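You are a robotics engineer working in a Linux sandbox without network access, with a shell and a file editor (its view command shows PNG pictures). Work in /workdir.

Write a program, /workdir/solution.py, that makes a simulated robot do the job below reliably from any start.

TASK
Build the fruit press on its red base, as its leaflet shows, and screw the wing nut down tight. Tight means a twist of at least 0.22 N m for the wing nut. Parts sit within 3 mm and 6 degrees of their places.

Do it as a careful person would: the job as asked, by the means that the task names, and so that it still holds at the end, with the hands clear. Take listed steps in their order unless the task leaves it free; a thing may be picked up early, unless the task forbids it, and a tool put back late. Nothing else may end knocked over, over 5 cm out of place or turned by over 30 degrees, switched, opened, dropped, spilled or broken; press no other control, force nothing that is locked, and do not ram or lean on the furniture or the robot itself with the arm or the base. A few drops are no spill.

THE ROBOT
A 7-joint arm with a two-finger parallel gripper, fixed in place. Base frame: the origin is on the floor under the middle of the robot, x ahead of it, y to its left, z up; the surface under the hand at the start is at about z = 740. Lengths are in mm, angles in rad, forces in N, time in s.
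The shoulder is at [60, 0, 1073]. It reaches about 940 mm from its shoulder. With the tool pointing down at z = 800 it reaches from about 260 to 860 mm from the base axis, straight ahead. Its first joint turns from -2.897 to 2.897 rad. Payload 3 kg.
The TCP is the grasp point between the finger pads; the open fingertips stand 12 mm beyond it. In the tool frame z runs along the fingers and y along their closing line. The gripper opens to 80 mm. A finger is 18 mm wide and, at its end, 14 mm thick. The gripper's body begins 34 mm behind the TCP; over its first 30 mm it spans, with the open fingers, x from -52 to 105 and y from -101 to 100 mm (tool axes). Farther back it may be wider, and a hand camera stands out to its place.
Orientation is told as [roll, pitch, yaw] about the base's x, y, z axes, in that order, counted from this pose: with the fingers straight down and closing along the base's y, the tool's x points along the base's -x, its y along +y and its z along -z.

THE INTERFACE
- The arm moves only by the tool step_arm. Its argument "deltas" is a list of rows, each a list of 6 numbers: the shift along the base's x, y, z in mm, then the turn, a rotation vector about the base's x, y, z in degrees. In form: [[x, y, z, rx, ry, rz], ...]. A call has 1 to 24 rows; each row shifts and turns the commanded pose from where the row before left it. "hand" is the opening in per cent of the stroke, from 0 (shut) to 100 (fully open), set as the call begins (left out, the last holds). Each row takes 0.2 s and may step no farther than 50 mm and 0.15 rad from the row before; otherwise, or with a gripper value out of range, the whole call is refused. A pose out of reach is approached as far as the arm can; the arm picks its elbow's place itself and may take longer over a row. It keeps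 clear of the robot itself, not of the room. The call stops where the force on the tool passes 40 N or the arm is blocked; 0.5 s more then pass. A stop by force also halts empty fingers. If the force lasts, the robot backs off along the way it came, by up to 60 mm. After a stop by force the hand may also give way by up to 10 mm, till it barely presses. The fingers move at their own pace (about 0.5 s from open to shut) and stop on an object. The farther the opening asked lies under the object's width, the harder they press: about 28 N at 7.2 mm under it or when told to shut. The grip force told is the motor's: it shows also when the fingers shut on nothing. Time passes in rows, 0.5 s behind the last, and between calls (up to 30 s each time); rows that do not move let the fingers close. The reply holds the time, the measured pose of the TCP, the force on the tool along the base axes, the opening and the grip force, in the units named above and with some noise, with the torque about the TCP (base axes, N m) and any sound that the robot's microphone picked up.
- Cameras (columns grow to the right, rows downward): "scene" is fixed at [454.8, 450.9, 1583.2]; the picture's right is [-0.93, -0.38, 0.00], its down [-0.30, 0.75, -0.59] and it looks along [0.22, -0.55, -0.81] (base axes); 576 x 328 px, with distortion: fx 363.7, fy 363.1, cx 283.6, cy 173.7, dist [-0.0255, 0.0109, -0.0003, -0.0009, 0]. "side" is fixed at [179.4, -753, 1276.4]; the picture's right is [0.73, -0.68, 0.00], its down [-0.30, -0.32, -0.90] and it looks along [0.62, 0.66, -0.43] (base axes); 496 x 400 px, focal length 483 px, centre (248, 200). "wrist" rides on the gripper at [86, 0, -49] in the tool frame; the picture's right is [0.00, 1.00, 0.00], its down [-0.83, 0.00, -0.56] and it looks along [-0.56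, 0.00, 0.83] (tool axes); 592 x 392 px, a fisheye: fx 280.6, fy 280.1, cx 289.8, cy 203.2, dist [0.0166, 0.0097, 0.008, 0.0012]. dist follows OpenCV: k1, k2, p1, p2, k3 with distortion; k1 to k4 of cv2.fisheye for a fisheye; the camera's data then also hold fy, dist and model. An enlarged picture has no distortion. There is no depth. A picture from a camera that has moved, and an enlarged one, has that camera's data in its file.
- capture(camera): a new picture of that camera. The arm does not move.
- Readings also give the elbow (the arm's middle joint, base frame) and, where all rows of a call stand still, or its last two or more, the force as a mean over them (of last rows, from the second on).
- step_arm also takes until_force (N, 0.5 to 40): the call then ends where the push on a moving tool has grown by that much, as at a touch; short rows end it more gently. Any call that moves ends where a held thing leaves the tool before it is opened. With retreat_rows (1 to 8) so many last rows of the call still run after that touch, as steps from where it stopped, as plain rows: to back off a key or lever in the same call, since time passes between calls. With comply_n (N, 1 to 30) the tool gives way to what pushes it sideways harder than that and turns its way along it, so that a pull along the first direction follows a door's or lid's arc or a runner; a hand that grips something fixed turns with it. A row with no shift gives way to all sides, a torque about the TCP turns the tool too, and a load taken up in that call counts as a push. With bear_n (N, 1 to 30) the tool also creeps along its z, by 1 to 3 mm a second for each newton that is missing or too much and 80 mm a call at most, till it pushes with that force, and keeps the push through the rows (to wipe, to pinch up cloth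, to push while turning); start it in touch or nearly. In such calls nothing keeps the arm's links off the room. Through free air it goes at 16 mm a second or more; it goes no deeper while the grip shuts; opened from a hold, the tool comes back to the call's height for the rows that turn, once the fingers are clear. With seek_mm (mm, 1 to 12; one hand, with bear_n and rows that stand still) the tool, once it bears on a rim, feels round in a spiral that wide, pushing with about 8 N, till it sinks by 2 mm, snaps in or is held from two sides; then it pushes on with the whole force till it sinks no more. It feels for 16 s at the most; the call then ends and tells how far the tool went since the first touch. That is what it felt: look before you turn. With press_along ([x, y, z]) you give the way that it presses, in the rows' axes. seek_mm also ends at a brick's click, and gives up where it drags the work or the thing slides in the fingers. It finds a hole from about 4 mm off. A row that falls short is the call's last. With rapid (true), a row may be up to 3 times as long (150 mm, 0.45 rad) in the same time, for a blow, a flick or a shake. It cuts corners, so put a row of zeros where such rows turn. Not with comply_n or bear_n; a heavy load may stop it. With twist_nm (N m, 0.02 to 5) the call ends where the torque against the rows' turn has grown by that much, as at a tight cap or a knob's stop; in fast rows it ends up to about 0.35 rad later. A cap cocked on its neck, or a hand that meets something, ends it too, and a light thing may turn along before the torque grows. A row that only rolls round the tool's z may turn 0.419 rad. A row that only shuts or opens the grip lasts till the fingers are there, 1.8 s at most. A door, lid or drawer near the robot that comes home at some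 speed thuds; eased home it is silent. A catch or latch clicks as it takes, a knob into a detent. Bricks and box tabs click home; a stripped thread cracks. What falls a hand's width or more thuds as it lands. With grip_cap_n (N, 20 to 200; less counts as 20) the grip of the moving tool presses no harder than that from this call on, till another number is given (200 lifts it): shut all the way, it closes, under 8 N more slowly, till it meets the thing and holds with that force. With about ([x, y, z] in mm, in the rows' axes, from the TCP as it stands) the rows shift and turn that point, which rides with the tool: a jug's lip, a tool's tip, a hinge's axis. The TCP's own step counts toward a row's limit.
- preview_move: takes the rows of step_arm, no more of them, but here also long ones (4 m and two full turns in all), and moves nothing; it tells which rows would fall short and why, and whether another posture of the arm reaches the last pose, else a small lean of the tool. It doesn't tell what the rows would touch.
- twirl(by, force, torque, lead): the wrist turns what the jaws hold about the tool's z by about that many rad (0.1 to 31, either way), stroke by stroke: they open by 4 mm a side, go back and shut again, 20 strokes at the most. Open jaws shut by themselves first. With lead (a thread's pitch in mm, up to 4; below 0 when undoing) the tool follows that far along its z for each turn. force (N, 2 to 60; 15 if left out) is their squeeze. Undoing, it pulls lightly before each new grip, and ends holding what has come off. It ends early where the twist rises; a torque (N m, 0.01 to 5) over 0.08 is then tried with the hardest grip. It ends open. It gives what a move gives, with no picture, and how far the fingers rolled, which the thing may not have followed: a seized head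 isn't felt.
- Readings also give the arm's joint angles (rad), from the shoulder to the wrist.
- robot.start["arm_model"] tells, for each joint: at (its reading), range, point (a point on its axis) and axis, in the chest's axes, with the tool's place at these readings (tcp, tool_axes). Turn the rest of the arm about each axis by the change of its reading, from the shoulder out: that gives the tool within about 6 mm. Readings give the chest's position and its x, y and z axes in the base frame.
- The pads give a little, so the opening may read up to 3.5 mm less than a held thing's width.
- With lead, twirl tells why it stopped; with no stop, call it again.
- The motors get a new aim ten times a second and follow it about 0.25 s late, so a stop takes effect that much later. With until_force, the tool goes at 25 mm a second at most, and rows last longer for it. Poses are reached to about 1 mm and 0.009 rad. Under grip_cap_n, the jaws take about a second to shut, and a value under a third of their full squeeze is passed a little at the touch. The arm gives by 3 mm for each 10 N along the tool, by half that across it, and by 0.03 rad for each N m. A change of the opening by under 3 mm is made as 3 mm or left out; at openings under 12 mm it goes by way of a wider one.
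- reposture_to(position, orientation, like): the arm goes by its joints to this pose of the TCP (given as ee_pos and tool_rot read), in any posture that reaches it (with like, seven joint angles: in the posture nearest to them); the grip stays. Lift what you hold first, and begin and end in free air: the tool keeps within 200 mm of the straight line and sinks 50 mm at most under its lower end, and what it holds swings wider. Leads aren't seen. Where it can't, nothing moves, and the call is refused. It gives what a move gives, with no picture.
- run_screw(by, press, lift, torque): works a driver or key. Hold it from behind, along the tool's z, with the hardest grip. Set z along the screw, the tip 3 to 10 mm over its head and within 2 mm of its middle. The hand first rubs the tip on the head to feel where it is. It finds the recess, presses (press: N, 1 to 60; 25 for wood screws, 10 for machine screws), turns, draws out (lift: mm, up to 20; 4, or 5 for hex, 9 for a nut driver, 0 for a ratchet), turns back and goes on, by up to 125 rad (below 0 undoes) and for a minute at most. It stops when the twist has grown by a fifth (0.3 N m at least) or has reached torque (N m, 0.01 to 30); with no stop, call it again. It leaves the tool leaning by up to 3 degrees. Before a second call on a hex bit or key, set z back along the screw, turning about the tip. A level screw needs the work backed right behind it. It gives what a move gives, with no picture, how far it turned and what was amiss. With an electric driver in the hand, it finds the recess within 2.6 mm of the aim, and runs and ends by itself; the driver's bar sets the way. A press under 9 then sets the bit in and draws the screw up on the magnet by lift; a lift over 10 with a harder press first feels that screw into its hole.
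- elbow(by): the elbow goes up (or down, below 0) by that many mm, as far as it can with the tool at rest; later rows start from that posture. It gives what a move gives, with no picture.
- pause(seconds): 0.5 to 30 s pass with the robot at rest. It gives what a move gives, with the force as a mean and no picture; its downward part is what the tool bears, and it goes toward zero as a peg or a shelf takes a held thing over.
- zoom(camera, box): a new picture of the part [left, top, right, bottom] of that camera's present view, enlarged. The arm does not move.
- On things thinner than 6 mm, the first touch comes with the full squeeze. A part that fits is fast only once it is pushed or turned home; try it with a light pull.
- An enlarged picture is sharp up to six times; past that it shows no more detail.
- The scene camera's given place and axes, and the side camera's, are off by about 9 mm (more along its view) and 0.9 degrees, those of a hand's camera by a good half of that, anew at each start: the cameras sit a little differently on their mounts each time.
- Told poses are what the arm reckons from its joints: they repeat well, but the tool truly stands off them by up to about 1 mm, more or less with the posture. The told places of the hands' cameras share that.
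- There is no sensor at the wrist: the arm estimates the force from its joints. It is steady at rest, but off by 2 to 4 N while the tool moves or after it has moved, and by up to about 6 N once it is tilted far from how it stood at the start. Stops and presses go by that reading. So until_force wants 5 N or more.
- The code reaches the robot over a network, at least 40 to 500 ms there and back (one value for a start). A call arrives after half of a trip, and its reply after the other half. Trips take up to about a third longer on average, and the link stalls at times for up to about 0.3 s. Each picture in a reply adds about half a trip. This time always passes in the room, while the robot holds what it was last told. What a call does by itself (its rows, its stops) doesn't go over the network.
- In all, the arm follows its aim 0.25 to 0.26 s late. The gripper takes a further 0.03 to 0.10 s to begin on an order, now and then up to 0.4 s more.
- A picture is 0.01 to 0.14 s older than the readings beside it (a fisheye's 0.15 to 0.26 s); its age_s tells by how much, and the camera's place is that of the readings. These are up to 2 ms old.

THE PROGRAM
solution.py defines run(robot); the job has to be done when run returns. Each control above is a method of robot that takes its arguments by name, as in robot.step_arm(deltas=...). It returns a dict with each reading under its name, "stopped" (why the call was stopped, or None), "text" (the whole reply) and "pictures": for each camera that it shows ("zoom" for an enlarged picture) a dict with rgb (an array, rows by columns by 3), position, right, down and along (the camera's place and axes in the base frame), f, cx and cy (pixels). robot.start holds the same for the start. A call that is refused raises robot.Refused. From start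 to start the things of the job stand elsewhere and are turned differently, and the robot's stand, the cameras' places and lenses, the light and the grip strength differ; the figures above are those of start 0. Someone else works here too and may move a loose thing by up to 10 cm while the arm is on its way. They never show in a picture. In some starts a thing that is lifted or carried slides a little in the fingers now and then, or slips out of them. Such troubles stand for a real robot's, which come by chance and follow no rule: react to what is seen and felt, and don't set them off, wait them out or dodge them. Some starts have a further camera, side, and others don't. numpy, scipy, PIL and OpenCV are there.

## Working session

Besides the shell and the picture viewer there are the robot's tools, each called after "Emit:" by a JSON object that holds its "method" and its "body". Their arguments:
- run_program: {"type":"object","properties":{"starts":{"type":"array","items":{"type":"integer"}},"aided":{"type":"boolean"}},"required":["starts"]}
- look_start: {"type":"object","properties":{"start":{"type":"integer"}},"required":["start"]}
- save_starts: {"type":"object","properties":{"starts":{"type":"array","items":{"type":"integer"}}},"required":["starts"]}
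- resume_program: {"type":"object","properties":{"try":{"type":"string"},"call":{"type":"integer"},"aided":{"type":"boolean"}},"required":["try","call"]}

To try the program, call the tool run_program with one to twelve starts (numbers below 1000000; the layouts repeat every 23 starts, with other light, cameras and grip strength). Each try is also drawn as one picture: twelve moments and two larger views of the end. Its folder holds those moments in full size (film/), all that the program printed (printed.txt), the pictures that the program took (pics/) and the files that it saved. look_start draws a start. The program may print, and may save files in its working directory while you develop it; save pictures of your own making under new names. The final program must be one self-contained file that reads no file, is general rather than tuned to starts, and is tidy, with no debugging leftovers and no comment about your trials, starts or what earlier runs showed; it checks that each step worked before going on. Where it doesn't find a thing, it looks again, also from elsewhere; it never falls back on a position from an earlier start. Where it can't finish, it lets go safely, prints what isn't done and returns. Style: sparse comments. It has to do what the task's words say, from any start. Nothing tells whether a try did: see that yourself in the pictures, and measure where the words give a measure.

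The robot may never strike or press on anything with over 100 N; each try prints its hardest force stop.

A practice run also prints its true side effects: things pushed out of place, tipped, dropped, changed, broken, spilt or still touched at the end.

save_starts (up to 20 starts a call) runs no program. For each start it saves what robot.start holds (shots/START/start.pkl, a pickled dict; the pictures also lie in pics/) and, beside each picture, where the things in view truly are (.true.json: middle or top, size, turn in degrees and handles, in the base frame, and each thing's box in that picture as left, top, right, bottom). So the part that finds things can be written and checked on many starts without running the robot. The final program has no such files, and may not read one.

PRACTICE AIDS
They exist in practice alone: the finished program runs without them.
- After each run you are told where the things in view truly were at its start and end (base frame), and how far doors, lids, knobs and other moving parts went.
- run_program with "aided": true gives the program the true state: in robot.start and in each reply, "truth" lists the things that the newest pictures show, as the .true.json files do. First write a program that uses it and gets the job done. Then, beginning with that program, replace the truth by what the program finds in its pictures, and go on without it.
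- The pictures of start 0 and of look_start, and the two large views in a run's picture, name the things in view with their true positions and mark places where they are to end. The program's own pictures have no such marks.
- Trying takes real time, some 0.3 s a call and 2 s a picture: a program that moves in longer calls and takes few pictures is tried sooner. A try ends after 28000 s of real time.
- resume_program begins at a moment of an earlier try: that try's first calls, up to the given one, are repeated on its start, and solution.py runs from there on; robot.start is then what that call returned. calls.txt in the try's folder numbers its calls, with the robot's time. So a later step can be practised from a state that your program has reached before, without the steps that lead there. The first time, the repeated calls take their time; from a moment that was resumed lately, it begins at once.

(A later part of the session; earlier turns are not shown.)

```bash
cd /workdir; cat src/d_arm.py src/z_dbg.py
```

```text
# ---------------------------------------------------------------- the arm

class Arm:
    """p and angles are measured; aim is the commanded pose, round which they scatter from call to call."""

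    def __init__(self, robot):
        self.robot = robot
        self.mount = np.zeros(6)
        self.read(robot.start)
        self.aim = np.r_[self.p, self.angles]
        picture = robot.capture(camera='wrist')['pictures']['wrist']
        self.lens = picture['f'], np.array([picture['cx'], picture['cy']]), picture['rgb'].shape[1::-1]

    def read(self, reply):
        self.reply = reply
        self.p = np.array(reply['ee_pos'], float)
        self.opening = reply['opening']
        roll, pitch, yaw = reply['tool_rot']
        near = azimuth(self.p) - reply['joint angles'][6]
        self.angles = np.array([near + (yaw - near + np.pi) % (2 * np.pi) - np.pi, pitch, roll])

    def go(self, p, angles=None, opening=None, pace=45., twist=.14, rows=1, **options):
        """Moves straight to the pose, by at most pace mm and twist rad a row; tells whether it got there."""
        goal = np.r_[p, self.aim[3:] if angles is None else angles]
        way = goal - self.aim
        count = max(rows, int(max(np.linalg.norm(way[:3]) / pace, (abs(way[3]) + np.hypot(*way[4:])) / twist)) + 1)
        poses = np.linspace(self.aim, goal, count + 1)
        if opening is not None:
            options['hand'] = float(np.clip(opening / .8, 0, 100))
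        for i in range(0, count, 24):
            piece = poses[i:i + 25]
            self.read(self.robot.step_arm(deltas=deltas(piece), **options))
            note(self, deltas(piece), options)  #dbg
            off = np.r_[self.p, self.angles] - piece[-1]
            arrived = not self.reply['stopped'] and 'short by' not in self.reply['text']
            self.aim = piece[-1] + off * (.2 if arrived and 'bear_n' not in options else 1)
            if 'left the tool' in self.reply['text']:
                raise Missed('it slipped out of the fingers')
            if not arrived:
                return False
        return True

    def could_go(self, stops):
        """Whether the arm's joints can follow a way through these poses."""
        corners = [self.aim] + [np.r_[stop] for stop in stops]
        poses = [self.aim] + [pose for a, b in zip(corners, corners[1:]) for pose in np.linspace(a, b, 4)[1:]]
        text = self.robot.preview_move(deltas=deltas(poses))['text']
        if 'short' in text: dbg('preview', text[:300])  #dbg
        return 'short by' not in text

    def shift(self, way, **options):
        return self.go(self.aim[:3] + way, **options)

    def rise(self, z, **options):
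        return self.p[2] > z - 1 or self.go(level(self.aim, z), **options)

    def feel_in(self, top, depth, enough, asides):
        """Lowers the TCP from top by depth; where it touches before it has sunk enough, tries again a little aside."""
        for aside in asides:
            start = top + turn(self.aim[3]) @ np.r_[aside, 0]
            self.go(start)
            if self.go(start - UP * depth, pace=3, until_force=7) or self.p[2] < top[2] - enough:
                return True
            dbg('touched %.1f of %.1f' % (top[2] - self.p[2], depth), np.array(aside))  #dbg
            self.go(start)
        return False

    def grip(self, opening):
        self.shift(0, opening=opening, rows=2)

    def view(self, target, radius):
        """An enlarged wrist picture of the ball of that radius round target."""
        self.shift(0)
        f, middle, size = self.lens
        axes = tool_axes(self.angles)
        q = (target - self.p - axes @ CAMERA_AT) @ axes @ CAMERA_AXES
        side = np.hypot(q[0], q[1]) + 1e-9
        half = np.clip(f * np.arctan(radius / np.linalg.norm(q)), 50, 170)
        centre = np.clip(middle + f * np.arctan2(side, q[2]) * q[:2] / side, half, np.array(size) - half)
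        reply = self.robot.zoom(camera='wrist', box=np.r_[centre - half, centre + half].round(2).tolist())
        keep(self, reply, target, radius)  #dbg
        return View(reply['pictures']['zoom'], self.p, self.opening, self.mount)


def deltas(poses):
    return [np.r_[b[:3] - a[:3], Rotation.from_matrix(turn(*b[3:]) @ turn(*a[3:]).T).as_rotvec(degrees=True)].tolist()
            for a, b in zip(poses, poses[1:])]


def wrist_joints(p, angles):
    along = tool_axes(angles)[:, 2]
    last = p - 207 * along
    back = SHOULDER - last
    back -= (back @ along) * along
    return last, last + 88 * back / np.linalg.norm(back)


def in_reach(p, angles):
    return 250 < np.linalg.norm(wrist_joints(p, angles)[1] - SHOULDER) < 706 and apart(p, SHOULDER) > 230


def reachable(p, angles):
    return in_reach(p, angles) and YAW_RANGE[0] - .03 <= angles[0] - azimuth(p) <= YAW_RANGE[1] + .03


def slab(xs, ys, zs, spacing=6.):
    return np.array(list(product(*(np.linspace(a, b, int(np.ceil(abs(b - a) / spacing)) + 1) for a, b in (xs, ys, zs)))))


BODY = np.vstack([slab((-19, 19), (-101, 101), (-34, -34)), slab((-32, 32), (-101, 101), (-52, -52)),
                  slab((-53, -30), (-14, 14), (-46.5, -46.5)), slab((75, 107), (-25, 25), (-44, -44)),
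                  slab((32, 75), (-25, 25), (-58, -58)), slab((-53, 107), (-25, 25), (-85, -85), 12),
                  slab((-35, 35), (-101, 101), (-100, -100), 14), circle(52, -120, 30)[:, :3], circle(52, -150, 30)[:, :3]])
JOINT = np.vstack([circle(66 * np.cos(a), -66 * np.sin(a), 20)[:, :3] for a in (0, .5, .9, 1.3)])
FINGER = np.vstack([slab((-9, 9), (0, thickness), (z, z), 4.5)
                    for z, thickness in ((12, 14), (2, 15.5), (-7.5, 18), (-16, 22), (-25, 25), (-33, 28))])


def hand_points(p, angles, opening):
    """Points on the hand's body, its fingers and the wrist."""
    finger = FINGER + [0, opening / 2, 0]
    hand = np.vstack([BODY, finger, finger * [1, -1, 1]]) @ tool_axes(angles).T + p
    return np.vstack([hand] + [JOINT + joint for joint in wrist_joints(p, angles)])


def dip(pitch):
    """How far the lowest corner of the fingertips hangs under the TCP."""
    return 12 * abs(np.cos(pitch)) + 9 * abs(np.sin(pitch))


def sag(pitch):
    """How high over a flat top the TCP has to stay."""
    return max(dip(pitch) + 1.5, 8 - (BODY @ tool_axes((0, pitch, 0))[2]).min())
import pickle as _pickle, os as _os
np.set_printoptions(precision=2, suppress=True, linewidth=220)
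_LOG = []
_KNOWN = ('clock','ee_pos','tool_rot','contact_force','wrist_torque','opening','finger_force','joint angles','elbow','chest position','chest axes',"joints allow a turn about the tool's z of",'mean force','truth','stops so far')
def note(arm, rows, options):
    r = arm.reply
    extra = [l[:90] for l in r['text'].split('\n') if l.split(':')[0] not in _KNOWN]
    with open('moves.txt', 'a') as f:
        print('%.1f' % r['clock'], len(rows), np.sum(rows, 0).round(1), options, '->', arm.p, arm.angles, 'F', r['contact_force'], r['wrist_torque'], 'op', r['opening'], 'elb', r['elbow'], extra or '', file=f)
    if any('heard' in l or 'limit' in l or 'short' in l or 'blocked' in l for l in extra): dbg('  ! %.1f' % r['clock'], arm.p, extra)
def keep(arm, reply, target, radius):
    pic = {k: v for k, v in reply['pictures']['zoom'].items() if k != 'rgb'}
    _LOG.append(dict(pic=pic, tcp=arm.p, angles=arm.angles, opening=arm.opening, mount=arm.mount, target=target, radius=radius, truth=reply.get('truth'), clock=arm.reply['clock']))
    _pickle.dump(_LOG, open('views.pkl', 'wb'))
def dbg(*a):
    with open('log.txt', 'a') as f: print('[%d %.0f]' % (len(_LOG) - 1, _LOG[-1]['clock'] if _LOG else 0), *a, file=f)

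def _src(v):
    if isinstance(v, Kind): return next(k for k, o in globals().items() if o is v and k.isupper())
    if isinstance(v, Part): return 'Part(%s)' % ', '.join('%s=%s' % (k, _src(o)) for k, o in vars(v).items())
    if isinstance(v, np.ndarray): return 'np.array(%r)' % v.tolist()
    if isinstance(v, dict): return '{%s}' % ', '.join('%s: %s' % (_src(k), _src(o)) for k, o in v.items())
    if isinstance(v, list): return '[%s]' % ', '.join(map(_src, v))
    if isinstance(v, tuple): return '(%s,)' % ', '.join(map(_src, v))
    if isinstance(v, np.generic): return repr(v.item())
    return repr(v)
def save_state(press):
    press.arm.shift(0)
    state = dict(bench={k: v for k, v in vars(press.bench).items() if k != 'arm'}, mount=press.arm.mount, left=len(press.to_do),
                 press={k: v for k, v in vars(press).items() if k not in ('arm', 'bench', 'to_do')})
    with open('states.txt', 'a') as f: print(press.to_do[0][0], press.arm.reply['clock'], _src(state), sep='|', file=f)
RESUME = None
def load_state(press):
    if RESUME:
        state = eval(RESUME)
        vars(press.bench).update(state['bench']); vars(press).update(state['press']); press.arm.mount = state['mount']
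        press.to_do = press.to_do[-state['left']:]
    if 'experiment' in globals(): experiment(press)
```

```bash
cd /workdir; cat src/e_bench.py
```

```text
# ---------------------------------------------------------------- the bench: what lies where, and safe ways over it

class Bench:
    def __init__(self, arm):
        self.arm = arm
        self.table = 740.
        self.base = self.rack = None
        self.base_posts, self.loose, self.placed = [], [], []

    def on_base(self, height):
        return self.base.p + UP * height

    def at_hand(self, kind):
        return [part for part in self.loose if part.kind is kind]

    def wanted(self, kind):
        return ORDER[len(self.placed):].count(kind)

    def seats(self, kind):
        """The places where the next part of this kind may sit."""
        if kind is not STAVE:
            return [Part(kind, self.on_base(kind.seats[-self.wanted(kind)]))]
        pockets = [Part(STAVE, self.on_base(POCKET_FLOOR) + POCKET_RADIUS * heading(angle), angle)
                   for angle in self.base.yaw + np.arange(10) * POCKET_STEP]
        return [pocket for pocket in pockets if all(apart(pocket.p, part.p) > 5 for part in self.placed)]

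    # ------------------------------------------------------------ keeping clear

    def posts(self, skip=(), base=True):
        """Everything known to stand on the table, as upright cylinders: x, y, radius, top."""
        parts = [part for part in [self.rack] + self.loose + self.placed if part and part not in skip]
        return np.array(self.base_posts * base + [post for part in parts for post in part.posts()]).reshape(-1, 4)

    @staticmethod
    def near_gaps(points, posts):
        low, high = points.min(0) - 20, points.max(0) + 20
        near = ((posts[:, :2] + posts[:, 2:3] > low[:2]) & (posts[:, :2] - posts[:, 2:3] < high[:2])).all(1)
        posts = posts[near & (posts[:, 3] > low[2])]
        return gaps(points[points[:, 2] < posts[:, 3].max(initial=0) + 20], posts)

    def room(self, p, angles, opening, posts):
        """The gap, up to 20 mm, between the hand and the posts or the leaflet, which leans behind the base."""
        if self.base is None:
            return 20.
        points = hand_points(p, angles, opening)
        x, _, z = (points - self.base.p).T
        gap = np.maximum(np.minimum(165 + .55 * z, 205) - x, z - 290).min(initial=20)
        beside, above = self.near_gaps(points, posts)
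        return np.where((beside > 0) & (above > 0), np.hypot(beside, above), np.maximum(beside, above)).min(initial=gap)

    def lowest(self, p, angles, opening, posts, margin=1.2):
        """The lowest TCP height, over p or at it, that leaves the hand free."""
        beside, above = self.near_gaps(hand_points(p, angles, opening), posts)
        return max(p[2] + margin - above[beside < margin].min(initial=margin), self.table + sag(angles[1]))

    def aloft(self, p, angles, height):
        """A place high over p, drawn back till the hand can turn there."""
        q = level(p, max(p[2], self.table + height))
        if self.base is not None and q[2] < self.table + 320:
            q[0] = min(q[0], self.base.p[0] + 85)
        while apart(q, SHOULDER) > 450 and not in_reach(q, angles):
            q -= 8 * heading(azimuth(q))
        return q, angles

    def way(self, p, angles, hold=None):
        """The stops of a way over the top of everything, from the hand to a place above p."""
        ends = [(self.arm.p, self.arm.angles), (p, np.array(angles, float))]
        mild = [(q, np.array([a[0], np.clip(a[1], -.45, .45), 0])) for q, a in ends]
        pitches = [pitch for (_, a), (_, b) in zip(ends, mild) for pitch in np.linspace(a[1], b[1], 3)]
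        height = TIP + 20 + max(max(sag(pitch), hold.hang(pitch) if hold else 0, 22) for pitch in pitches)
        first, last = ((level(q, max(q[2], self.table + TIP + 15 + sag(a[1]))), a) for q, a in ends)
        return [first] + [self.aloft(*stop, height) for stop in (ends[0], *mild, ends[1])] + [last]

    def travel(self, p, angles, opening=None, hold=None, **last_leg):
        """Goes to the pose, straight if the hand is empty and that way is free."""
        arm, posts = self.arm, self.posts()
        n = int(max(np.linalg.norm(p - arm.p) / 20, np.abs(angles - arm.angles).max() / .15)) + 2
        straight = zip(np.linspace(arm.p, p, n), np.linspace(arm.angles, angles, n))
        width = max(arm.opening, opening or 0)
        if hold or not all(reachable(*pose) and self.room(*pose, width, posts) > 12 for pose in straight):
            for stop in self.way(p, angles, hold):
                if np.abs((np.r_[stop] - arm.aim) / [3, 3, 3, .03, .03, .03]).max() > 1:
                    arm.go(*stop, opening=opening)
                    if arm.reply['stopped']:
                        raise Missed('the hand met something on its way')
            if apart(arm.p, p) > 10:
                raise Missed('the arm does not reach there')
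        if not arm.go(p, angles, opening=opening, **last_leg):
            raise Missed('the hand did not get where it was sent')

    def free_spots(self, hold, tilt):
        """Poses of the hand that set the held part down on bare table, the best first."""
        posts, pitch, options = self.posts(), hold.pitch + tilt, []
        for x, y in product(range(-190, 61, 25), range(-380, 381, 40)):
            p = self.base.p + [x, y, hold.hang(pitch)]
            space = gaps(p, posts)[0].min()
            if p[0] > 380 and space > 75:
                for yaw in azimuth(p) + np.arange(-3, 7) * np.pi / 6:
                    angles = yaw, pitch, 0.
                    if all(reachable(p + UP * up, angles) for up in (0, TIP + 60)):
                        cost = apart(p, self.arm.p) / 10 - min(space, 130) + 6 * abs(yaw - azimuth(p)) + abs(apart(p, SHOULDER) - 500) / 10
                        options.append((cost, p, angles))
        for _, p, angles in sorted(options, key=lambda option: option[0]):
            if self.room(p, angles, hold.width + 8, posts) > 15:
                yield p, angles

    # ------------------------------------------------------------ looking

    def look(self, target, radius, distance, yaw=None, lean=.2, aside=0.):
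        """A view of target from that distance, as near to that yaw and lean from the upright as the arm can."""
        yaw = azimuth(target) if yaw is None else yaw
        posts = self.posts()
        options = product(np.arange(-8, 9) * .4, lean + np.arange(-2, 6) * .1, (0, 40, 80))
        for swing, slant, back in sorted(options, key=lambda o: abs(o[0]) + 4 * abs(o[1] - lean) + o[2] / 30):
            angles = yaw + swing, SIGHT - slant, 0.
            p = target + turn(angles[0], -slant) @ [0, aside, distance + back] - tool_axes(angles) @ CAMERA_AT
            if reachable(p, angles) and p[2] > self.table + 100 and self.room(p, angles, 80, posts) > 15:
                self.travel(p, angles, opening=80)
                return self.arm.view(target, radius)
        raise Missed('there is no place to look from')

    def look_about(self, target, radius, distance):
        return [self.look(target, radius, distance, azimuth(target) + swing, lean)
                for swing, lean in ((0, .05), (-1.3, .45), (0, .6), (1.3, .45))]

    def find_base(self):
        for x, y in product((640, 420, 800), (-100, 230, -430, 560)):
            target = np.array([x, y, self.table])
            for base in BASE.spot(self.look(target, 230, 440), target, 240, 1):
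                self.base, self.base_posts = base, [(*base.p[:2], 15, self.table + TIP + 10)]
                if self.calibrate(base):
                    return
                self.base, self.base_posts = None, []
        raise GiveUp('the red base was not found')

    def calibrate(self, base):
        """Fits the base's place and the camera's mount together to views from all round."""
        views, pixels = [], []
        for distance, swing, lean, aside in ((300, 0, .2, 0), (250, 0, .3, -170), (230, -1.5, .5, 0), (200, 0, .65, 0),
                                             (250, 0, .3, 170), (380, 1.2, .35, 0), (230, 1.5, .05, 0), (240, 2.8, .35, 0)):
            view = self.look(self.on_base(RIM), 85, distance, azimuth(base.p) + swing, lean, aside)
            sightings = [seen for z in range(-20, 21, 5) for seen in BASE.spot(view, base.p + UP * z, 32, 1)]
            if sightings:
                seen = max(sightings, key=lambda seen: seen.score)
                yaw = base.yaw + wrapped(seen.yaw - base.yaw, POCKET_STEP)
                x, share = fit([view], lambda x, _: placed(BASE.shape, x[:3], turn(x[3])), [*seen.p, yaw], [5, 5, 10, .1])
                dbg('base', x, round(seen.score, 2), round(share, 2))  #dbg
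                if share > .55:
                    views.append(view)
                    pixels.append(view.pixels(placed(BASE.shape, x[:3], turn(x[3]))[:, :3]))
        if len(views) < 5:
            return False

        def model(x, view):
            view.remount(x[4:])
            return placed(BASE.shape, x[:3], turn(x[3]))

        def misses(x):
            return np.concatenate([view.pixels(model(x, view)[:, :3]) - u for view, u in zip(views, pixels)]).ravel()

        x = least_squares(misses, np.r_[base.p, base.yaw, np.zeros(6)], loss='soft_l1').x
        x, share = fit(views, model, x, [5, 5, 5, .1, 5, 5, 5, 1, 1, 1], (2, 1.5, 1, 1, 1))
        dbg('calibrated', x, share, len(views))  #dbg
        self.base, self.arm.mount, self.table = Part(BASE, x[:3], x[3]), x[4:], x[2]
        for view in views:
            view.remount(x[4:])
        spout = max(x[3] + np.arange(10) * POCKET_STEP, key=lambda yaw: sum(
            fit([view], lambda d, _: placed(SPOUT, x[:3], turn(yaw + d[0])), [0], [.005], (1.5,))[1] for view in views))
        self.base_posts = [(*(x[:3] + out * heading(spout + side))[:2], radius, self.table + top) for out, side, radius, top in (
            (0, 0, 77, RIM), (82, 0, 12, 40), (93, 0, 9, 40), (80, np.pi / 2, 13, 12), (80, -np.pi / 2, 13, 12), (0, 0, 5.5, TIP))]
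        return True

    def areas(self, aside=0):
        """The middles of views that cover the work area."""
        columns = np.array([-360, -120, 120, 360]) + aside
        rows = (self.base.p[0] + 30, columns), (max(self.base.p[0] - 200 - abs(aside), 330), columns[::-1])
        return [np.array([x, self.base.p[1] + y, self.table]) for x, ys in rows for y in ys]

    def in_work_area(self, p):
        return p[0] < self.base.p[0] + 190 and abs(p[1] - self.base.p[1]) < 545

    def take_stock(self, views):
        """Keeps the best sightings that can be the rings still wanted; older knowledge fills the gaps."""
        sightings = [part for (view, centre), kind in product(views, RINGS) if self.wanted(kind)
                     for part in kind.spot(view, centre, 220) if apart(part.p, self.base.p) > 55 and self.in_work_area(part.p)]
        kept = []
        for parts in sightings, [part for part in self.loose if part.kind is not STAVE]:
            for part in sorted(parts, key=lambda part: (RINGS.index(part.kind), -part.score)):
                if (sum(other.kind is part.kind for other in kept) < self.wanted(part.kind)
                        and all(apart(part.p, other.p) > .6 * (part.kind.radius + other.kind.radius) for other in kept)):
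                    kept.append(part)
        self.loose = kept + self.at_hand(STAVE)
        dbg('stock', [(p.kind.name.split()[-1], p.p[:2].round(1).tolist(), round(float(p.score), 2)) for p in kept])  #dbg

    def survey(self):
        """Looks over the work area for the rings and the rack, again from other places while some are missing."""
        for aside, swing in (0, 0), (90, .9), (-90, -.9):
            views = [(self.look(centre, 210, 420, azimuth(centre) + swing), centre) for centre in self.areas(aside)]
            self.take_stock(views)
            racks = [rack for view, centre in views if self.rack is None for rack in RACK.spot(view, centre, 220)]
            for guess in sorted(racks, key=lambda rack: -rack.score)[:3]:
                if self.rack is None:
                    self.measure_rack(guess)
            if len(self.loose) == len(ORDER):
                return
        if self.rack is None:
            raise GiveUp('the rack of staves was not found')

    def measure_rack(self, guess):
        for rack in RACK.spot(self.look(guess.p + UP * 55, 125, 350), guess.p, 90, 1):
            dbg('rack', rack.p, rack.yaw, rack.score)  #dbg
            if rack.score > .5:
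                self.rack = rack
                self.loose += [Part(STAVE, rack.p + rack.axes @ place, rack.yaw) for place in RACK_PLACES]

    def follow_rack(self):
        """Finds the rack again, with the staves that it still holds; tells whether it had been moved."""
        rack = self.rack
        places = {stave: (stave.p - rack.p) @ rack.axes for stave in self.at_hand(STAVE)}
        places = {stave: place for stave, place in places.items() if (np.abs(place) < [46, 95, 30]).all() and not stave.tilt}
        tops = [placed(oblong(5, 10.5, 85, (1, 3)), place) for place in places.values()]
        kind = replace(RACK, shape=np.vstack(tops + [oblong(46, 95, 20, (14, 20))]), yaws=rack.yaw + np.arange(-1.2, 1.2, .04))
        for seen in kind.spot(self.look(rack.p + UP * 40, 210, 420), rack.p, 130, 1):
            dbg('rack again', seen.p - rack.p, seen.yaw - rack.yaw, seen.score)  #dbg
            if seen.score > .5 and apart(seen.p, rack.p) + 80 * abs(seen.yaw - rack.yaw) > 3:
                for stave, place in places.items():
                    stave.p, stave.yaw = seen.p + seen.axes @ place, stave.yaw + seen.yaw - rack.yaw
                rack.p, rack.yaw = seen.p, seen.yaw
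                return True
        return False

    def search(self, kind, where):
        """Looks for a lost part in any pose, first round where, then all over the work area."""
        for centre in [level(where, self.table)] + sorted(self.areas(), key=lambda centre: apart(centre, where)):
            centre[0] = min(centre[0], self.base.p[0] + 80)
            views, posts = self.look_about(centre + UP * 20, 190, 380), self.posts(base=False)
            guesses = kind.spot(views[0], centre, 200) if kind in RINGS else []
            guesses += kind.find(views, centre - [200, 200, 2], centre + [200, 200, TIP + 10], posts)
            tried = []
            for guess in guesses:
                if (len(tried) < 3 and guess.score > .5 and self.plausible(guess, views)
                        and all(np.linalg.norm(guess.middle - other.middle) > 25 for other in tried)):
                    tried.append(guess)
                    part = self.examine(guess)
                    if part:
                        return part
        raise GiveUp(f'the {kind.name} was not found')

    def plausible(self, part, views):
        return (self.in_work_area(part.middle) and part.edges[:, 2].min() > self.table - 4
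                and 2 * sum(part.has_colour(view) for view in views) >= len(views)
                and not part.kind.taken(part.middle[None], part.axes[None], self.posts(base=False))[0])

    def examine(self, guess):
        """The part near the guess as close views show it, or None."""
        kind, middle = guess.kind, guess.middle
        reach = max(kind.radius, kind.height / 2) + 25
        views = self.look_about(middle, reach, 230)
        low = np.maximum(middle - reach, [-np.inf, -np.inf, self.table - 2])
        guesses = [guess] + kind.find(views, low, middle + reach, self.posts(base=False))[:4]
        guesses += [] if kind.two_way else [guess.flipped() for guess in guesses[:2]]
        parts = [part for part in (guess.refined(views) for guess in guesses) if self.plausible(part, views)]
        part = max(parts, key=lambda part: part.score, default=None)
        dbg('examined', kind.name, middle, [(p.middle.round(1), round(p.tilt, 2), round(p.score, 2)) for p in parts])  #dbg
        if part is None or part.score < .58:
            return None
        if part.tilt < min(.12, 2.5 / kind.radius):
            foot = part.p + (part.axes[:, 2] - UP) * kind.height
            return Part(kind, level(foot, self.table) if foot[2] < self.table + 3 else foot, part.yaw + part.spin, part.score)
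        return part
```

```bash
cd /workdir; cat src/f_job.py
```

```text
# ---------------------------------------------------------------- the job

PITCHES = 0., -.1, .1, -.2, .2, -.3, .3, -.45, .45, -.6, .6, .7, .8, .95, 1.1
LEAD, THREAD_START, TIGHT = 1.75 / (2 * np.pi), 139., .6
ROUND_ABOUT = [(0, 0)] + [tuple(r * heading(a)[:2]) for r in (1.6, 3.2) for a in np.arange(6) * 1.05 + r]


def fits_at_once(hold):
    """Whether a ring held so can go straight over the spindle."""
    return hold.kind is not STAVE and -.25 < hold.pitch < .85


def resting_tilt(hold):
    """The tilt in which the hand can set the held part down: upright if it can, else on its side, else None."""
    for tilt in (0., -np.sign(hold.pitch) * np.pi / 2)[:1 if hold.kind in (STRAINER, NUT) else 2]:
        pitch = hold.pitch + tilt
        if abs(pitch) < 1.02 and hold.hang(pitch) > sag(pitch) - 1.5:
            return tilt


class Press:
    def __init__(self, robot):
        self.arm = Arm(robot)
        self.bench = Bench(self.arm)
        self.hold = self.lost = None
        self.failed_grips = []
        self.tight = False

    def build(self):
        bench, tries = self.bench, Counter()
        load_state(self)  #dbg
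        while not self.tight:
            task = self.to_do()[0]
            tries[task] += 1
            if tries[task] > 10:
                raise GiveUp(f'{task} failed again and again')
            save_state(self)  #dbg
            try:
                self.next_step()
            except (Missed, self.arm.robot.Refused) as why:
                print(f'{task}: {why}; trying again')
                dbg('MISSED', task, why)  #dbg
                if self.hold:
                    self.arm.grip(0)
                    if not self.holds():
                        self.hold, self.lost = None, (self.hold.kind, self.arm.p)
                self.arm.rise(bench.table + CLEAR)

    def to_do(self):
        names = [kind.name + f' {ORDER[:i + 1].count(kind)}' * (len(kind.seats) > 1) for i, kind in enumerate(ORDER)]
        return ['finding the parts'] * (self.bench.rack is None) + names[len(self.bench.placed):] + ['tightening the wing nut']

    def next_step(self):
        bench = self.bench
        if bench.rack is None:
            self.arm.rise(bench.table + 330)
            bench.find_base()
            bench.survey()
        elif self.hold:
            self.set_down()
        elif self.lost:
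            self.find_again(*self.lost)
        elif len(bench.placed) == len(ORDER):
            self.tighten()
        else:
            kind = ORDER[len(bench.placed)]
            if not bench.at_hand(kind):
                self.lost = kind, bench.base.p
            elif kind is STAVE:
                self.fit_stave()
            else:
                self.fit_ring(kind)

    def find_again(self, kind, where):
        """Finds a lost part; it may have fallen into its seat."""
        bench = self.bench
        seats = bench.seats(kind)
        if kind in RINGS and kind is not NUT and apart(where, bench.base.p) < 60 and self.sits(seats[0]):
            part = seats[0]
        else:
            part = bench.search(kind, where)
        dbg('found', kind.name, part.p, part.yaw, part.tilt, part.spin, part.score)  #dbg
        for seat in seats:
            if apart(part.p, seat.p) < 7 and abs(part.p[2] - seat.p[2]) < (16 if kind is NUT else 3.5) and part.tilt < .15:
                bench.placed.append(seat)
                break
        else:
            bench.loose.append(part)
        self.lost = None

    def withdraw(self):
        """Sets down whatever the hand still holds and lifts it clear."""
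        arm = self.arm
        try:
            if self.hold:
                self.set_down()
        except (GiveUp, Missed):
            if self.holds():
                arm.go(level(arm.p, self.bench.table + sag(arm.angles[1])), until_force=7)
                arm.grip(arm.opening + 8)
        arm.rise(self.bench.table + 260)

    # ------------------------------------------------------------ in the hand

    def holds(self):
        return -3.5 < self.arm.opening - self.hold.width < 2

    def inspect(self):
        """Measures how the part now sits in the fingers."""
        arm, hold = self.arm, self.hold
        if not self.holds():
            raise Missed('it is no longer in the fingers')
        middle = hold.part(arm.p, arm.angles).middle
        seen, share = hold.measured(arm.view(middle, max(hold.kind.radius + 18, hold.kind.height * .7)))
        dbg('held', hold.kind.name, seen.offset - hold.offset, '%.1f deg %.2f' % (57.3 * (seen.pitch - hold.pitch), share))  #dbg
        if share > .5:
            self.hold = seen
        return self.hold

    def release(self, by):
        if not self.holds():
            raise Missed('it is no longer in the fingers')
        self.hold = None
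        self.arm.grip(self.arm.opening + by)
        self.arm.shift(UP * 16, pace=8)
        self.arm.rise(self.bench.table + CLEAR)

    def set_down(self):
        """Sets the held part on a bare piece of table, to be taken anew from there."""
        arm, bench, tilt = self.arm, self.bench, resting_tilt(self.hold) or 0.
        for p, angles in islice(bench.free_spots(self.hold, tilt), 30):
            if arm.could_go(bench.way(p, angles, self.hold) + [(p, angles)]):
                break
        else:
            raise GiveUp('there is no free place to set a part down')
        dbg('set down', p, np.round(angles, 2), tilt)  #dbg
        bench.travel(p + UP * 45, angles, hold=self.hold)
        hold = self.inspect()
        angles = angles[0], hold.pitch + tilt, 0.
        p[2] = bench.table + max(hold.hang(angles[1]) - .3, sag(angles[1]) - 1.5)
        arm.go(p + UP * 30, angles)
        if not arm.go(p, pace=3, until_force=7) and arm.p[2] > p[2] + 5:
            bench.base_posts.append((*p[:2], 40, bench.table + 30))
            raise Missed('something lies where it was to be set down')
        part = hold.part(level(arm.p, bench.table + hold.hang(angles[1])), angles)
        dbg('down at', arm.p[2] - p[2], part.p)  #dbg
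        self.release(8)
        bench.loose.append(part if tilt else Part(part.kind, level(part.p, bench.table), part.yaw + part.spin, 1.))

    def insert(self, seat, yaw, mouth, hover, enough):
        """Lowers the held part through the height mouth, as near to its seat as the hand gets, and lets go."""
        arm, bench, mouth = self.arm, self.bench, level(seat.p, self.bench.table + mouth)
        bench.travel(self.hold.tcp(mouth + UP * hover, yaw), (yaw, self.hold.pitch, 0), hold=self.hold)
        for asides in ROUND_ABOUT[:1], ROUND_ABOUT[:7], ROUND_ABOUT:
            hold = self.inspect()
            angles, top = (yaw, hold.pitch, 0), hold.tcp(mouth + UP * 4, yaw)
            arm.go(top + UP * (hover - 4), angles)
            arm.go(top + UP * 6)
            home = hold.tcp(seat.p + UP * (2 if seat.kind is STAVE else .5), yaw)
            depth = top[2] - bench.lowest(home, angles, hold.width + 4.5, bench.posts())
            if depth < 5.5:
                break
            if arm.feel_in(top, depth, min(4 + enough, depth - 1), asides):
                dbg('release', arm.p, '%.1f of %.1f' % (top[2] - 4 - arm.p[2], depth - 4))  #dbg
                self.release(4.5)
                return
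            arm.go(top + UP * (hover - 4))
        raise Missed('it does not go into its place')

    def sits(self, seat):
        """Whether a part shows in that seat, from here or from other sides."""
        kind, yaw = seat.kind, self.arm.angles[0]
        top = seat.p + UP * kind.height
        for swing in 0, 1.2, -1.2:
            if kind is STAVE and not swing:
                view = self.arm.view(top - UP * 10, 30)
            else:
                view = self.bench.look(top, kind.radius + 20, TIP + 130 - kind.seats[0], yaw + swing, .3)
            axes = turn(seat.yaw + np.pi * (np.cos(self.arm.angles[0] - seat.yaw) < 0))
            spread = [2, 2, 2] if kind is STAVE else [.5, .5, 3]
            x, share = fit([view], lambda x, _: placed(kind.shape, x, axes), seat.p, spread, (3, 1.5, 1, 1))
            score = view.agreement(placed(kind.shape, x, axes)[None])[0]
            dbg('seat', kind.name, x - seat.p, round(share, 2), round(score, 2), view.colour(placed(kind.face, x)[:, :3]))  #dbg
            if share > .35 and np.abs(x - seat.p).max() < 5:
                return True
        return False

    def check(self, seat):
        if not self.sits(seat):
            self.lost = seat.kind, seat.p
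            raise Missed('it does not show in its place')
        self.bench.placed.append(seat)

    # ------------------------------------------------------------ taking a part in any pose

    def grips(self, part):
        """The ways to hold the part that lead on: cost, hold, and the part's pose as the hand meets it."""
        kind = part.kind
        ends = [part, part.flipped()] if kind.two_way else [part]
        for pose in filter(None, (end.met_from(yaw) for end in ends for yaw in yaws_like(part.yaw, np.pi / 12, part.p))):
            if kind is NUT and .45 < abs(pose.spin) < 1.43 or kind is STAVE and not part.tilt and abs(np.sin(2 * pose.spin)) > .3:
                continue
            for pitch, height, aside in product(PITCHES, kind.grip_heights, (-HOOP_WALL, HOOP_WALL) if kind is HOOP else (0,)):
                upright = wrapped(pitch - pose.tilt, 2 * np.pi)
                if kind is STAVE and (kind.height - height) * np.cos(upright) > 24 or kind.two_way and abs(upright) > 1.8:
                    continue
                height += dip(upright) - 12
                height = kind.height - height if abs(upright) > 1.8 else height
                hold = Hold(kind, -np.array([0, aside, height]), upright, pose.spin)
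                yield 14 * abs(pitch) + 2 * abs(pose.spin) * (kind is NUT), hold, pose, pitch

    def plan_grip(self, part):
        """The hold, the TCP's place, the hand's angles, the opening and the room of the best grip, or None."""
        bench, kind = self.bench, part.kind
        posts, options = bench.posts(skip=[part]), []
        for cost, hold, pose, pitch in self.grips(part):
            p, angles = hold.tcp(pose.p, pose.yaw, pose.tilt), (pose.yaw, pitch, 0.)
            if not (reachable(p, angles) and reachable(level(p, bench.table + CLEAR), angles)):
                continue
            for play in 16, 8:
                opening = min(hold.width + play, 80)
                raised = level(p, bench.lowest(p, angles, opening, posts, 1.5))
                if raised[2] - p[2] > 2.5 + (dip(pitch) * abs(np.sin(pose.tilt)) if kind is STAVE else 0):
                    continue
                held = replace(hold, offset=(pose.p - raised) @ turn(pose.yaw, pose.tilt))
                room, rest = bench.room(raised, angles, opening, posts), resting_tilt(held)
                if room > 1.4 and (fits_at_once(held) or rest is not None):
                    outward = np.abs(hand_points(p, angles, 0)[:len(BODY), 1] - bench.base.p[1]).max()
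                    failures = sum(np.abs((np.r_[p, angles] - old) / [15, 15, 15, .4, .2, 1]).max() < 1 for old in self.failed_grips)
                    more = (0 if fits_at_once(held) else 30 if rest else 8) + 20 * failures + max(outward - 480, 0) / 15
                    more += .4 * abs(pose.yaw - azimuth(p)) - min(room, 9) - play / 8
                    options.append((cost + more, held, raised, angles, opening, room))
        for option in sorted(options, key=lambda option: option[0])[:40]:
            if self.arm.could_go(bench.way(*option[2:4]) + [option[2:4]]):
                dbg('grip', kind.name, len(options), option[1].offset, round(option[1].pitch, 2), *(np.round(v, 2) for v in (option[0], *option[2:])))  #dbg
                return option[1:]

    def fetch(self, part, hold, p, angles, opening, room):
        arm, bench, kind = self.arm, self.bench, part.kind
        self.failed_grips.append(np.r_[p, angles])
        bench.travel(p + UP * 30, angles, opening, **(dict(until_force=10) if room < 8 else {}))
        view = arm.view(part.middle, max(kind.radius, kind.height / 2) + 12)
        shape = facing(part.edges, view.eye) if part.tilt or kind is STAVE else placed(kind.shape, part.p, part.axes)
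        shape[:, :3] -= part.p
        x, share = fit([view], lambda x, _: placed(shape, part.p + [*x[:2], 0], turn(x[2])), np.zeros(3), [3, 3, .1])
        dbg('last look', x, round(share, 2))  #dbg
        bench.loose.remove(part)
        self.lost = kind, part.p
        if share < .45:
            self.failed_grips.pop()
            raise Missed('it is not where it was seen')
        moved = np.zeros(3) if part.tilt else np.array([*x[:2], 0])
        part.p, p = part.p + moved, p + moved
        if bench.room(p, angles, opening, bench.posts()) < .5:
            raise Missed('it lies too close to something for this grip')
        arm.go(level(p, arm.aim[2] - 6))
        if not arm.go(p, pace=5, until_force=7):
            raise Missed('the hand touched something on its way down')
        arm.grip(0)
        spins = [replace(hold, spin=spin) for spin in (hold.spin, 0., np.pi / 2)]
        self.hold = min(spins, key=lambda hold: abs(hold.width - .5 - arm.opening))
        if not self.holds():
            self.hold = None
            arm.grip(opening)
            raise Missed('the fingers did not shut on it')
        slip = (p - arm.p) @ turn(angles[0], angles[1] - hold.pitch)
        self.hold.offset, self.lost = hold.offset + slip * [1, 0, 1], None
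        self.failed_grips.pop()
        self.lift(part)

    def lift(self, part):
        """Lifts the gripped part, drawing it out from under the base's rim or spout first."""
        self.arm.shift(UP * 3)
        points = part.edges[:, :3]
        for x, y, radius, top in self.bench.base_posts[:3]:
            way = level(points[points[:, 2] < top - 12] - [x, y, 0], 0) if False else (points - [x, y, 0]) * [1, 1, 0]
            under = way[points[:, 2] < self.bench.table + 27]
            if len(under):
                nearest = under[np.linalg.norm(under, axis=1).argmin()]
                way = nearest * max((radius + 2) / np.linalg.norm(nearest) - 1, 0)
                if way.any():
                    dbg('drawn out', way)  #dbg
                    self.arm.shift(way, pace=5)
                    points = points + way
        self.arm.shift(UP * 40, pace=14)

    # ------------------------------------------------------------ rings, which go over the spindle

    def fit_ring(self, kind):
        bench = self.bench
        for part in bench.at_hand(kind):
            grip = self.plan_grip(part)
            if grip:
                break
        else:
            raise GiveUp(f'there is no way to grip the {kind.name}')
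        self.fetch(part, *grip)
        if fits_at_once(self.hold):
            seat = bench.seats(kind)[0]
            heights = (POCKET_FLOOR + STAVE.height, 60, -4) if kind is HOOP else (TIP, 14, 10)
            self.insert(seat, self.spindle_yaw(), *heights)
            if kind is NUT:
                bench.placed.append(seat)
            else:
                self.check(seat)

    def spindle_yaw(self):
        bench, hold = self.bench, self.hold
        for swing in sorted(np.arange(-6, 11) * .3, key=abs):
            yaw = azimuth(bench.base.p) + swing
            high, low = (hold.tcp(bench.on_base(height), yaw) for height in (TIP + 45, 110))
            if (all(reachable(high, (yaw, hold.pitch + more, 0)) for more in (-.05, .05))
                    and bench.room(low, (yaw, hold.pitch, 0), 0, np.zeros((0, 4))) > 10):
                return yaw
        raise Missed('the spindle is out of reach with this grip')

    # ------------------------------------------------------------ staves

    def plan_stave(self):
        """The next upright stave and its pocket, with the hand's angles at both. Every other pocket is filled first."""
        bench, options = self.bench, []
        free = bench.seats(STAVE)
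        filled = [part for part in bench.placed if part.kind is STAVE]
        lone = [pocket for pocket in free if all(apart(pocket.p, stave.p) > 35 for stave in filled)
                and all(np.cos(5 * (pocket.yaw - stave.yaw)) > 0 for stave in filled[:1])]
        depth = 14 if lone else 9
        upright = [stave for stave in bench.at_hand(STAVE) if not stave.tilt]
        for stave in upright:
            mates = [other for other in upright if (np.abs(np.abs((other.p - stave.p) @ stave.axes) - [0, 38, 0]) < 4).all()]
            if len(mates) > 1:
                continue
            posts = bench.posts(skip=[stave] + mates)
            for yaw, pitch in product(yaws_like(stave.yaw, np.pi, stave.p), PITCHES[:7]):
                p, angles = stave.p + UP * (STAVE.height + 12 * np.cos(pitch) - depth), (yaw, pitch, 0.)
                if not (reachable(p, angles) and reachable(level(p, bench.table + CLEAR), angles)):
                    continue
                room, hold = bench.room(p, angles, 26, posts), Hold(STAVE, stave.p - p, pitch)
                failures = sum(apart(p, old) < 10 and abs(yaw - old[3]) < .4 for old in self.failed_grips)
                for pocket in (lone or free) * bool(room > 2):
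                    for turned in yaws_like(pocket.yaw, np.pi, pocket.p):
                        if reachable(hold.tcp(pocket.p + UP * 60, turned), (turned, pitch, 0)):
                            inward = np.cos(turned - pocket.yaw) > 0
                            cost = (10 * abs(pitch) + 3 * inward + 40 * max(pitch * (-1 if inward else 1), 0) - min(room, 6)
                                    + .5 * abs(yaw - azimuth(p)) + apart(p, SHOULDER) / 100 + 20 * failures - 10 * (not mates))
                            options.append((cost, stave, mates, angles, hold, pocket, turned))
        best = min(options, key=lambda option: option[0], default=[None])
        if options: dbg('stave', best[1].p, np.round(best[3], 2), 'pocket', round(best[5].yaw, 2), round(best[6], 2))  #dbg
        return best[1:]

    def fit_stave(self):
        """Fits a stave; one that has fallen over, or can't be taken by its top, is first stood on the table."""
        staves = self.bench.at_hand(STAVE)
        plan = self.plan_stave()
        for stave in [stave for stave in staves if stave.tilt or not plan]:
            grip = self.plan_grip(stave)
            if grip:
                self.fetch(stave, *grip)
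                return
        if not plan:
            raise GiveUp('there is no way to grip the next stave')
        stave, mates, angles, hold, pocket, yaw = plan
        self.take_stave(stave, mates, angles, hold)
        self.insert(pocket, yaw, RIM, 70, 2.5)
        self.check(pocket)

    def take_stave(self, stave, mates, angles, hold):
        """Takes a stave by its narrow sides; the gap to the next one in the rack is only 2 mm wider than a finger."""
        arm, bench, yaw = self.arm, self.bench, angles[0]
        depth = STAVE.height + hold.offset[2] + dip(hold.pitch)
        self.failed_grips.append(np.r_[stave.p, angles])
        bench.travel(hold.tcp(stave.p + UP * 38, yaw), angles, opening=26)
        view = arm.view(stave.p + UP * 72, 32)
        x, share = max((fit([view], lambda x, _: placed(STAVE_TOP, level(x, stave.p[2]), turn(x[2])),
                            [*(stave.p + turn(yaw) @ [0, aside, 0])[:2], yaw], [2, 2, .03]) for aside in (0, -1.5, 1.5)),
                       key=lambda result: result[1])
        dbg('last look', (level(x, stave.p[2]) - stave.p) @ turn(yaw), round(share, 2))  #dbg
        if share < .5:
            if not bench.follow_rack():
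                self.lose(stave)
            raise Missed('it is not where it was seen')
        stave.p = level(x, stave.p[2])
        away = -np.sign((mates[0].p - stave.p) @ turn(yaw)[:, 1]) if mates else 0
        asides = [(0, away * (arm.opening / 2 - 11.85) + more) for more in (0, .8, -.8, 1.6, -1.6)]
        if not arm.feel_in(hold.tcp(stave.p + UP * (depth + 4), yaw), depth + 4, depth + 1, asides):
            raise Missed('the fingers do not go down beside it')
        arm.grip(0)
        self.hold = replace(hold, offset=(stave.p - arm.p) @ turn(yaw) * [1, 0, 1])
        if not self.holds():
            self.hold = None
            arm.grip(26)
            self.lose(stave)
            raise Missed('the fingers did not shut on it')
        bench.loose.remove(stave)
        self.failed_grips.pop()
        arm.shift(UP * 24, pace=8)

    def lose(self, part):
        self.bench.loose.remove(part)
        self.lost = part.kind, part.p

    # ------------------------------------------------------------ the wing nut

    def see_nut(self, height):
        """The nut's foot height over the table and its wings' direction, or None."""
        arm, bench = self.arm, self.bench
        view = arm.view(bench.on_base(height + 16), 40)

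        def model(x, _):
            foot = bench.on_base(x[0])
            return np.vstack([placed(circle(11.6, 22), foot), facing(placed(WINGS, foot, turn(x[1])), view.eye, np.logical_xor)])

        guesses = list(product(height + np.arange(-4, 4.1, .8), np.arange(0, np.pi, .04)))
        scores = view.agreement(np.array([model(x, view) for x in guesses]))
        x, share = fit([view], model, guesses[scores.argmax()], [3, .1], (1.5, 1, 1))
        dbg('nut', x[0], (x[1] - arm.angles[0] + 1.57) % np.pi - 1.57, round(scores.max(), 2), round(share, 2))  #dbg
        return x if share > .4 else None

    def stroke(self, height, wings):
        """Grips the nut's hub and turns as far as the wrist goes; tells whether the nut came tight."""
        arm, bench = self.arm, self.bench
        yaw, grip = yaws_like(wings, np.pi, bench.base.p)[-1], bench.on_base(height + 16)
        sweep = yaw - azimuth(grip) - YAW_RANGE[0] - .2
        arm.go(level(grip, arm.p[2]), (yaw, 0, 0))
        arm.go(grip, pace=12, until_force=10)
        arm.grip(0)
        if not -3.5 < arm.opening - NUT.width < 2:
            arm.grip(72)
            raise Missed('the fingers did not shut on the hub')

        def wind(by, **options):
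            arm.shift(-UP * LEAD * by, angles=arm.aim[3:] - [by, 0, 0], twist=.25, **options)

        loose = min(sweep, (height - NUT.seats[0] - 1) / LEAD)
        if loose > 0:
            wind(loose, **(dict(bear_n=5) if height > THREAD_START else dict(twist_nm=.6)))
        tight = False
        for _ in range(int((sweep - yaw + arm.angles[0]) / .1)):
            wind(.1)
            if arm.reply['wrist_torque'][2] > TIGHT:
                arm.shift(0, rows=3)
                dbg('  rest', arm.reply['wrist_torque'])  #dbg
                tight = arm.reply['wrist_torque'][2] > TIGHT
                if tight:
                    break
        arm.grip(72)
        dbg('stroke', arm.p, round(yaw - arm.angles[0], 2), arm.reply['wrist_torque'], tight)  #dbg
        return tight

    def tighten(self):
        arm, bench = self.arm, self.bench
        height, tight = self.nut_height, False
        bench.travel(bench.on_base(CLEAR + 5), (arm.angles[0], 0, 0), opening=72)
        for _ in range(24):
            arm.go(bench.on_base(height + 50))
            seen = self.see_nut(height)
            if seen is None:
                self.lost = NUT, bench.placed.pop().p
                raise Missed('the nut does not show on the spindle')
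            height = self.nut_height = seen[0]
            if tight:
                if height > NUT.seats[0] + 3:
                    raise GiveUp('the wing nut binds above the collar')
                self.tight = True
                return
            tight = self.stroke(*seen)
        raise GiveUp('the wing nut does not come tight')


def run(robot):
    press = Press(robot)
    try:
        press.build()
        print('The press is built and its wing nut is tight.')
    except (GiveUp, Missed) as why:
        print(f'Stopped: {why}. Not done: ' + ', '.join(press.to_do()))
    press.withdraw()
```

```bash
cd /workdir; cat src_v1/f_job.py | sed -n '/def see_nut/,$p'; grep -rn -i "preview" runs/005_start1/*.txt | head; ls runs | tail -20; cat dev/lib.py
```

```text
    def see_nut(self, height):
        """The nut's foot height over the table and its wings' direction."""
        arm, bench = self.arm, self.bench
        view = arm.view(bench.on_base(height + 16), 40)

        def model(x, _):
            foot = bench.on_base(x[0])
            return np.vstack([placed(circle(11.6, 22), foot), outline(placed(WINGS, foot, turn(x[1])), view.eye)])

        guesses = list(product(height + np.arange(-4, 4.1, .8), np.arange(0, np.pi, .04)))
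        scores = view.agreement(np.array([model(x, view) for x in guesses]))
        x, share = fit([view], model, guesses[scores.argmax()], [3, .1], (1.5, 1, 1))
        dbg('nut', x[0], (x[1] - arm.angles[0] + 1.57) % np.pi - 1.57, round(scores.max(), 2), round(share, 2))  #dbg
        return x

    def stroke(self, height, wings):
        """Grips the nut's hub and turns as far as the wrist goes; tells whether the nut came tight."""
        arm, bench = self.arm, self.bench
        yaw, grip = yaws_like(wings, np.pi, bench.base.p)[-1], bench.on_base(height + 16)
        sweep = yaw - azimuth(grip) - YAW_RANGE[0] - .2
        arm.go(level(grip, arm.p[2]), (yaw, 0, 0))
        arm.go(grip, pace=12, until_force=10)
        arm.grip(0)
        if not self.holds(NUT):
            arm.grip(72)
            raise Missed('the fingers did not shut on the hub')

        def wind(by, **options):
            arm.shift(-UP * LEAD * by, angles=arm.aim[3:] - [by, 0, 0], twist=.25, **options)

        loose = min(sweep, (height - NUT.seats[0] - 1) / LEAD)
        if loose > 0:
            wind(loose, **(dict(bear_n=5) if height > THREAD_START else dict(twist_nm=.6)))
        tight = False
        for _ in range(int((sweep - yaw + arm.angles[0]) / .1)):
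            wind(.1)
            dbg('  wind %.2f' % arm.angles[0], arm.reply['wrist_torque'], arm.reply['contact_force'], arm.opening, arm.reply['finger_force'])  #dbg
            if arm.reply['wrist_torque'][2] > TIGHT:
                arm.shift(0, rows=3)
                dbg('  rest', arm.reply['wrist_torque'])  #dbg
                tight = arm.reply['wrist_torque'][2] > TIGHT
                if tight:
                    break
        arm.grip(72)
        dbg('stroke', arm.p, round(yaw - arm.angles[0], 2), arm.reply['wrist_torque'], tight)  #dbg
        return tight

    def tighten(self):
        arm, bench = self.arm, self.bench
        height, tight = THREAD_START + 1, False
        bench.travel(bench.on_base(CLEAR + 5), (arm.angles[0], 0, 0), opening=72)
        for _ in range(24):
            arm.go(bench.on_base(height + 50))
            height, wings = self.see_nut(height)
            if tight:
                return
            tight = self.stroke(height, wings)
        raise GiveUp('the wing nut does not come tight')


def run(robot):
    press = Press(robot)
    try:
        press.build()
        print('The press is built and its wing nut is tight.')
    except GiveUp as why:
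        print(f'Stopped: {why}. Not done: ' + ', '.join(name for name, _ in press.to_do))
    press.arm.rise(press.bench.table + 260)
runs/005_start1/calls.txt:96:96 150.7 s preview_move
023_start4
023_start5
023_start6
023_start7
023_start8
023_start9
024_start1
024_start3
024_start4
024_start6
024_start7
024_start8
025_start0
025_start1
025_start11
025_start3
025_start4
025_start5
025_start7
025_start8
import glob, pickle, json, sys, time
for _n in sorted(glob.glob('/workdir/src/[a-%s]_*.py' % globals().get('UPTO', 'y'))): exec(compile(open(_n).read(), _n, 'exec'))
np.set_printoptions(precision=2, suppress=True, linewidth=220)
sys.path.append('/workdir'); from mont import mont
def views(run):
    L = pickle.load(open(run + '/views.pkl', 'rb')); out = []
    for d, f in zip(L, sorted(glob.glob(run + '/pics/*_zoom.png'))):
        pic = dict(d['pic'], rgb=cv2.imread(f)[..., ::-1]); v = View(pic, d['tcp'], d['opening'], d['mount']); v.d = d; v.file = f; out.append(v)
    return out
def truth(s):
    out = []
    for f in glob.glob('/workdir/shots/%d/pics/*.true.json' % s):
        for t in json.load(open(f))['things']:
            if not any(t['centre'] == o['centre'] for o in out): out.append(t)
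    return out
def draw(v, shapes, scale=1, col=(0, 255, 0)):
    im = cv2.resize(v.rgb[..., ::-1].astype(np.uint8), None, fx=scale, fy=scale, interpolation=cv2.INTER_CUBIC).copy()
    for sh in shapes:
        for u, ok in zip((v.pixels(sh[:, :3]) + .5) * scale - .5, v.shows(sh[:, :3])):
            if np.all(abs(u) < 5000): cv2.circle(im, tuple(np.round(u * 16).astype(int)), 18, col if ok else (255, 0, 255), -1, cv2.LINE_AA, 4)
    return im
def dbg(*a): print(*a)
M1 = np.array([-2.85,-0.53,2.92,0.32,0.15,0.22])
def old(png, opening=80, mount=M1):
    d = json.load(open(png[:-4] + '.json')); d['rgb'] = cv2.imread(png)[..., ::-1]
    told = Rotation.from_matrix(np.array([d[k] for k in ('right', 'down', 'along')]).T).as_matrix()
    tcp = np.array(d['position']) - told @ CAMERA_AXES.T @ CAMERA_AT
    return View(d, tcp, opening, np.r_[CAMERA_AXES @ mount[:3], mount[3:]] if CAMFRAME else mount)
CAMFRAME = True
```

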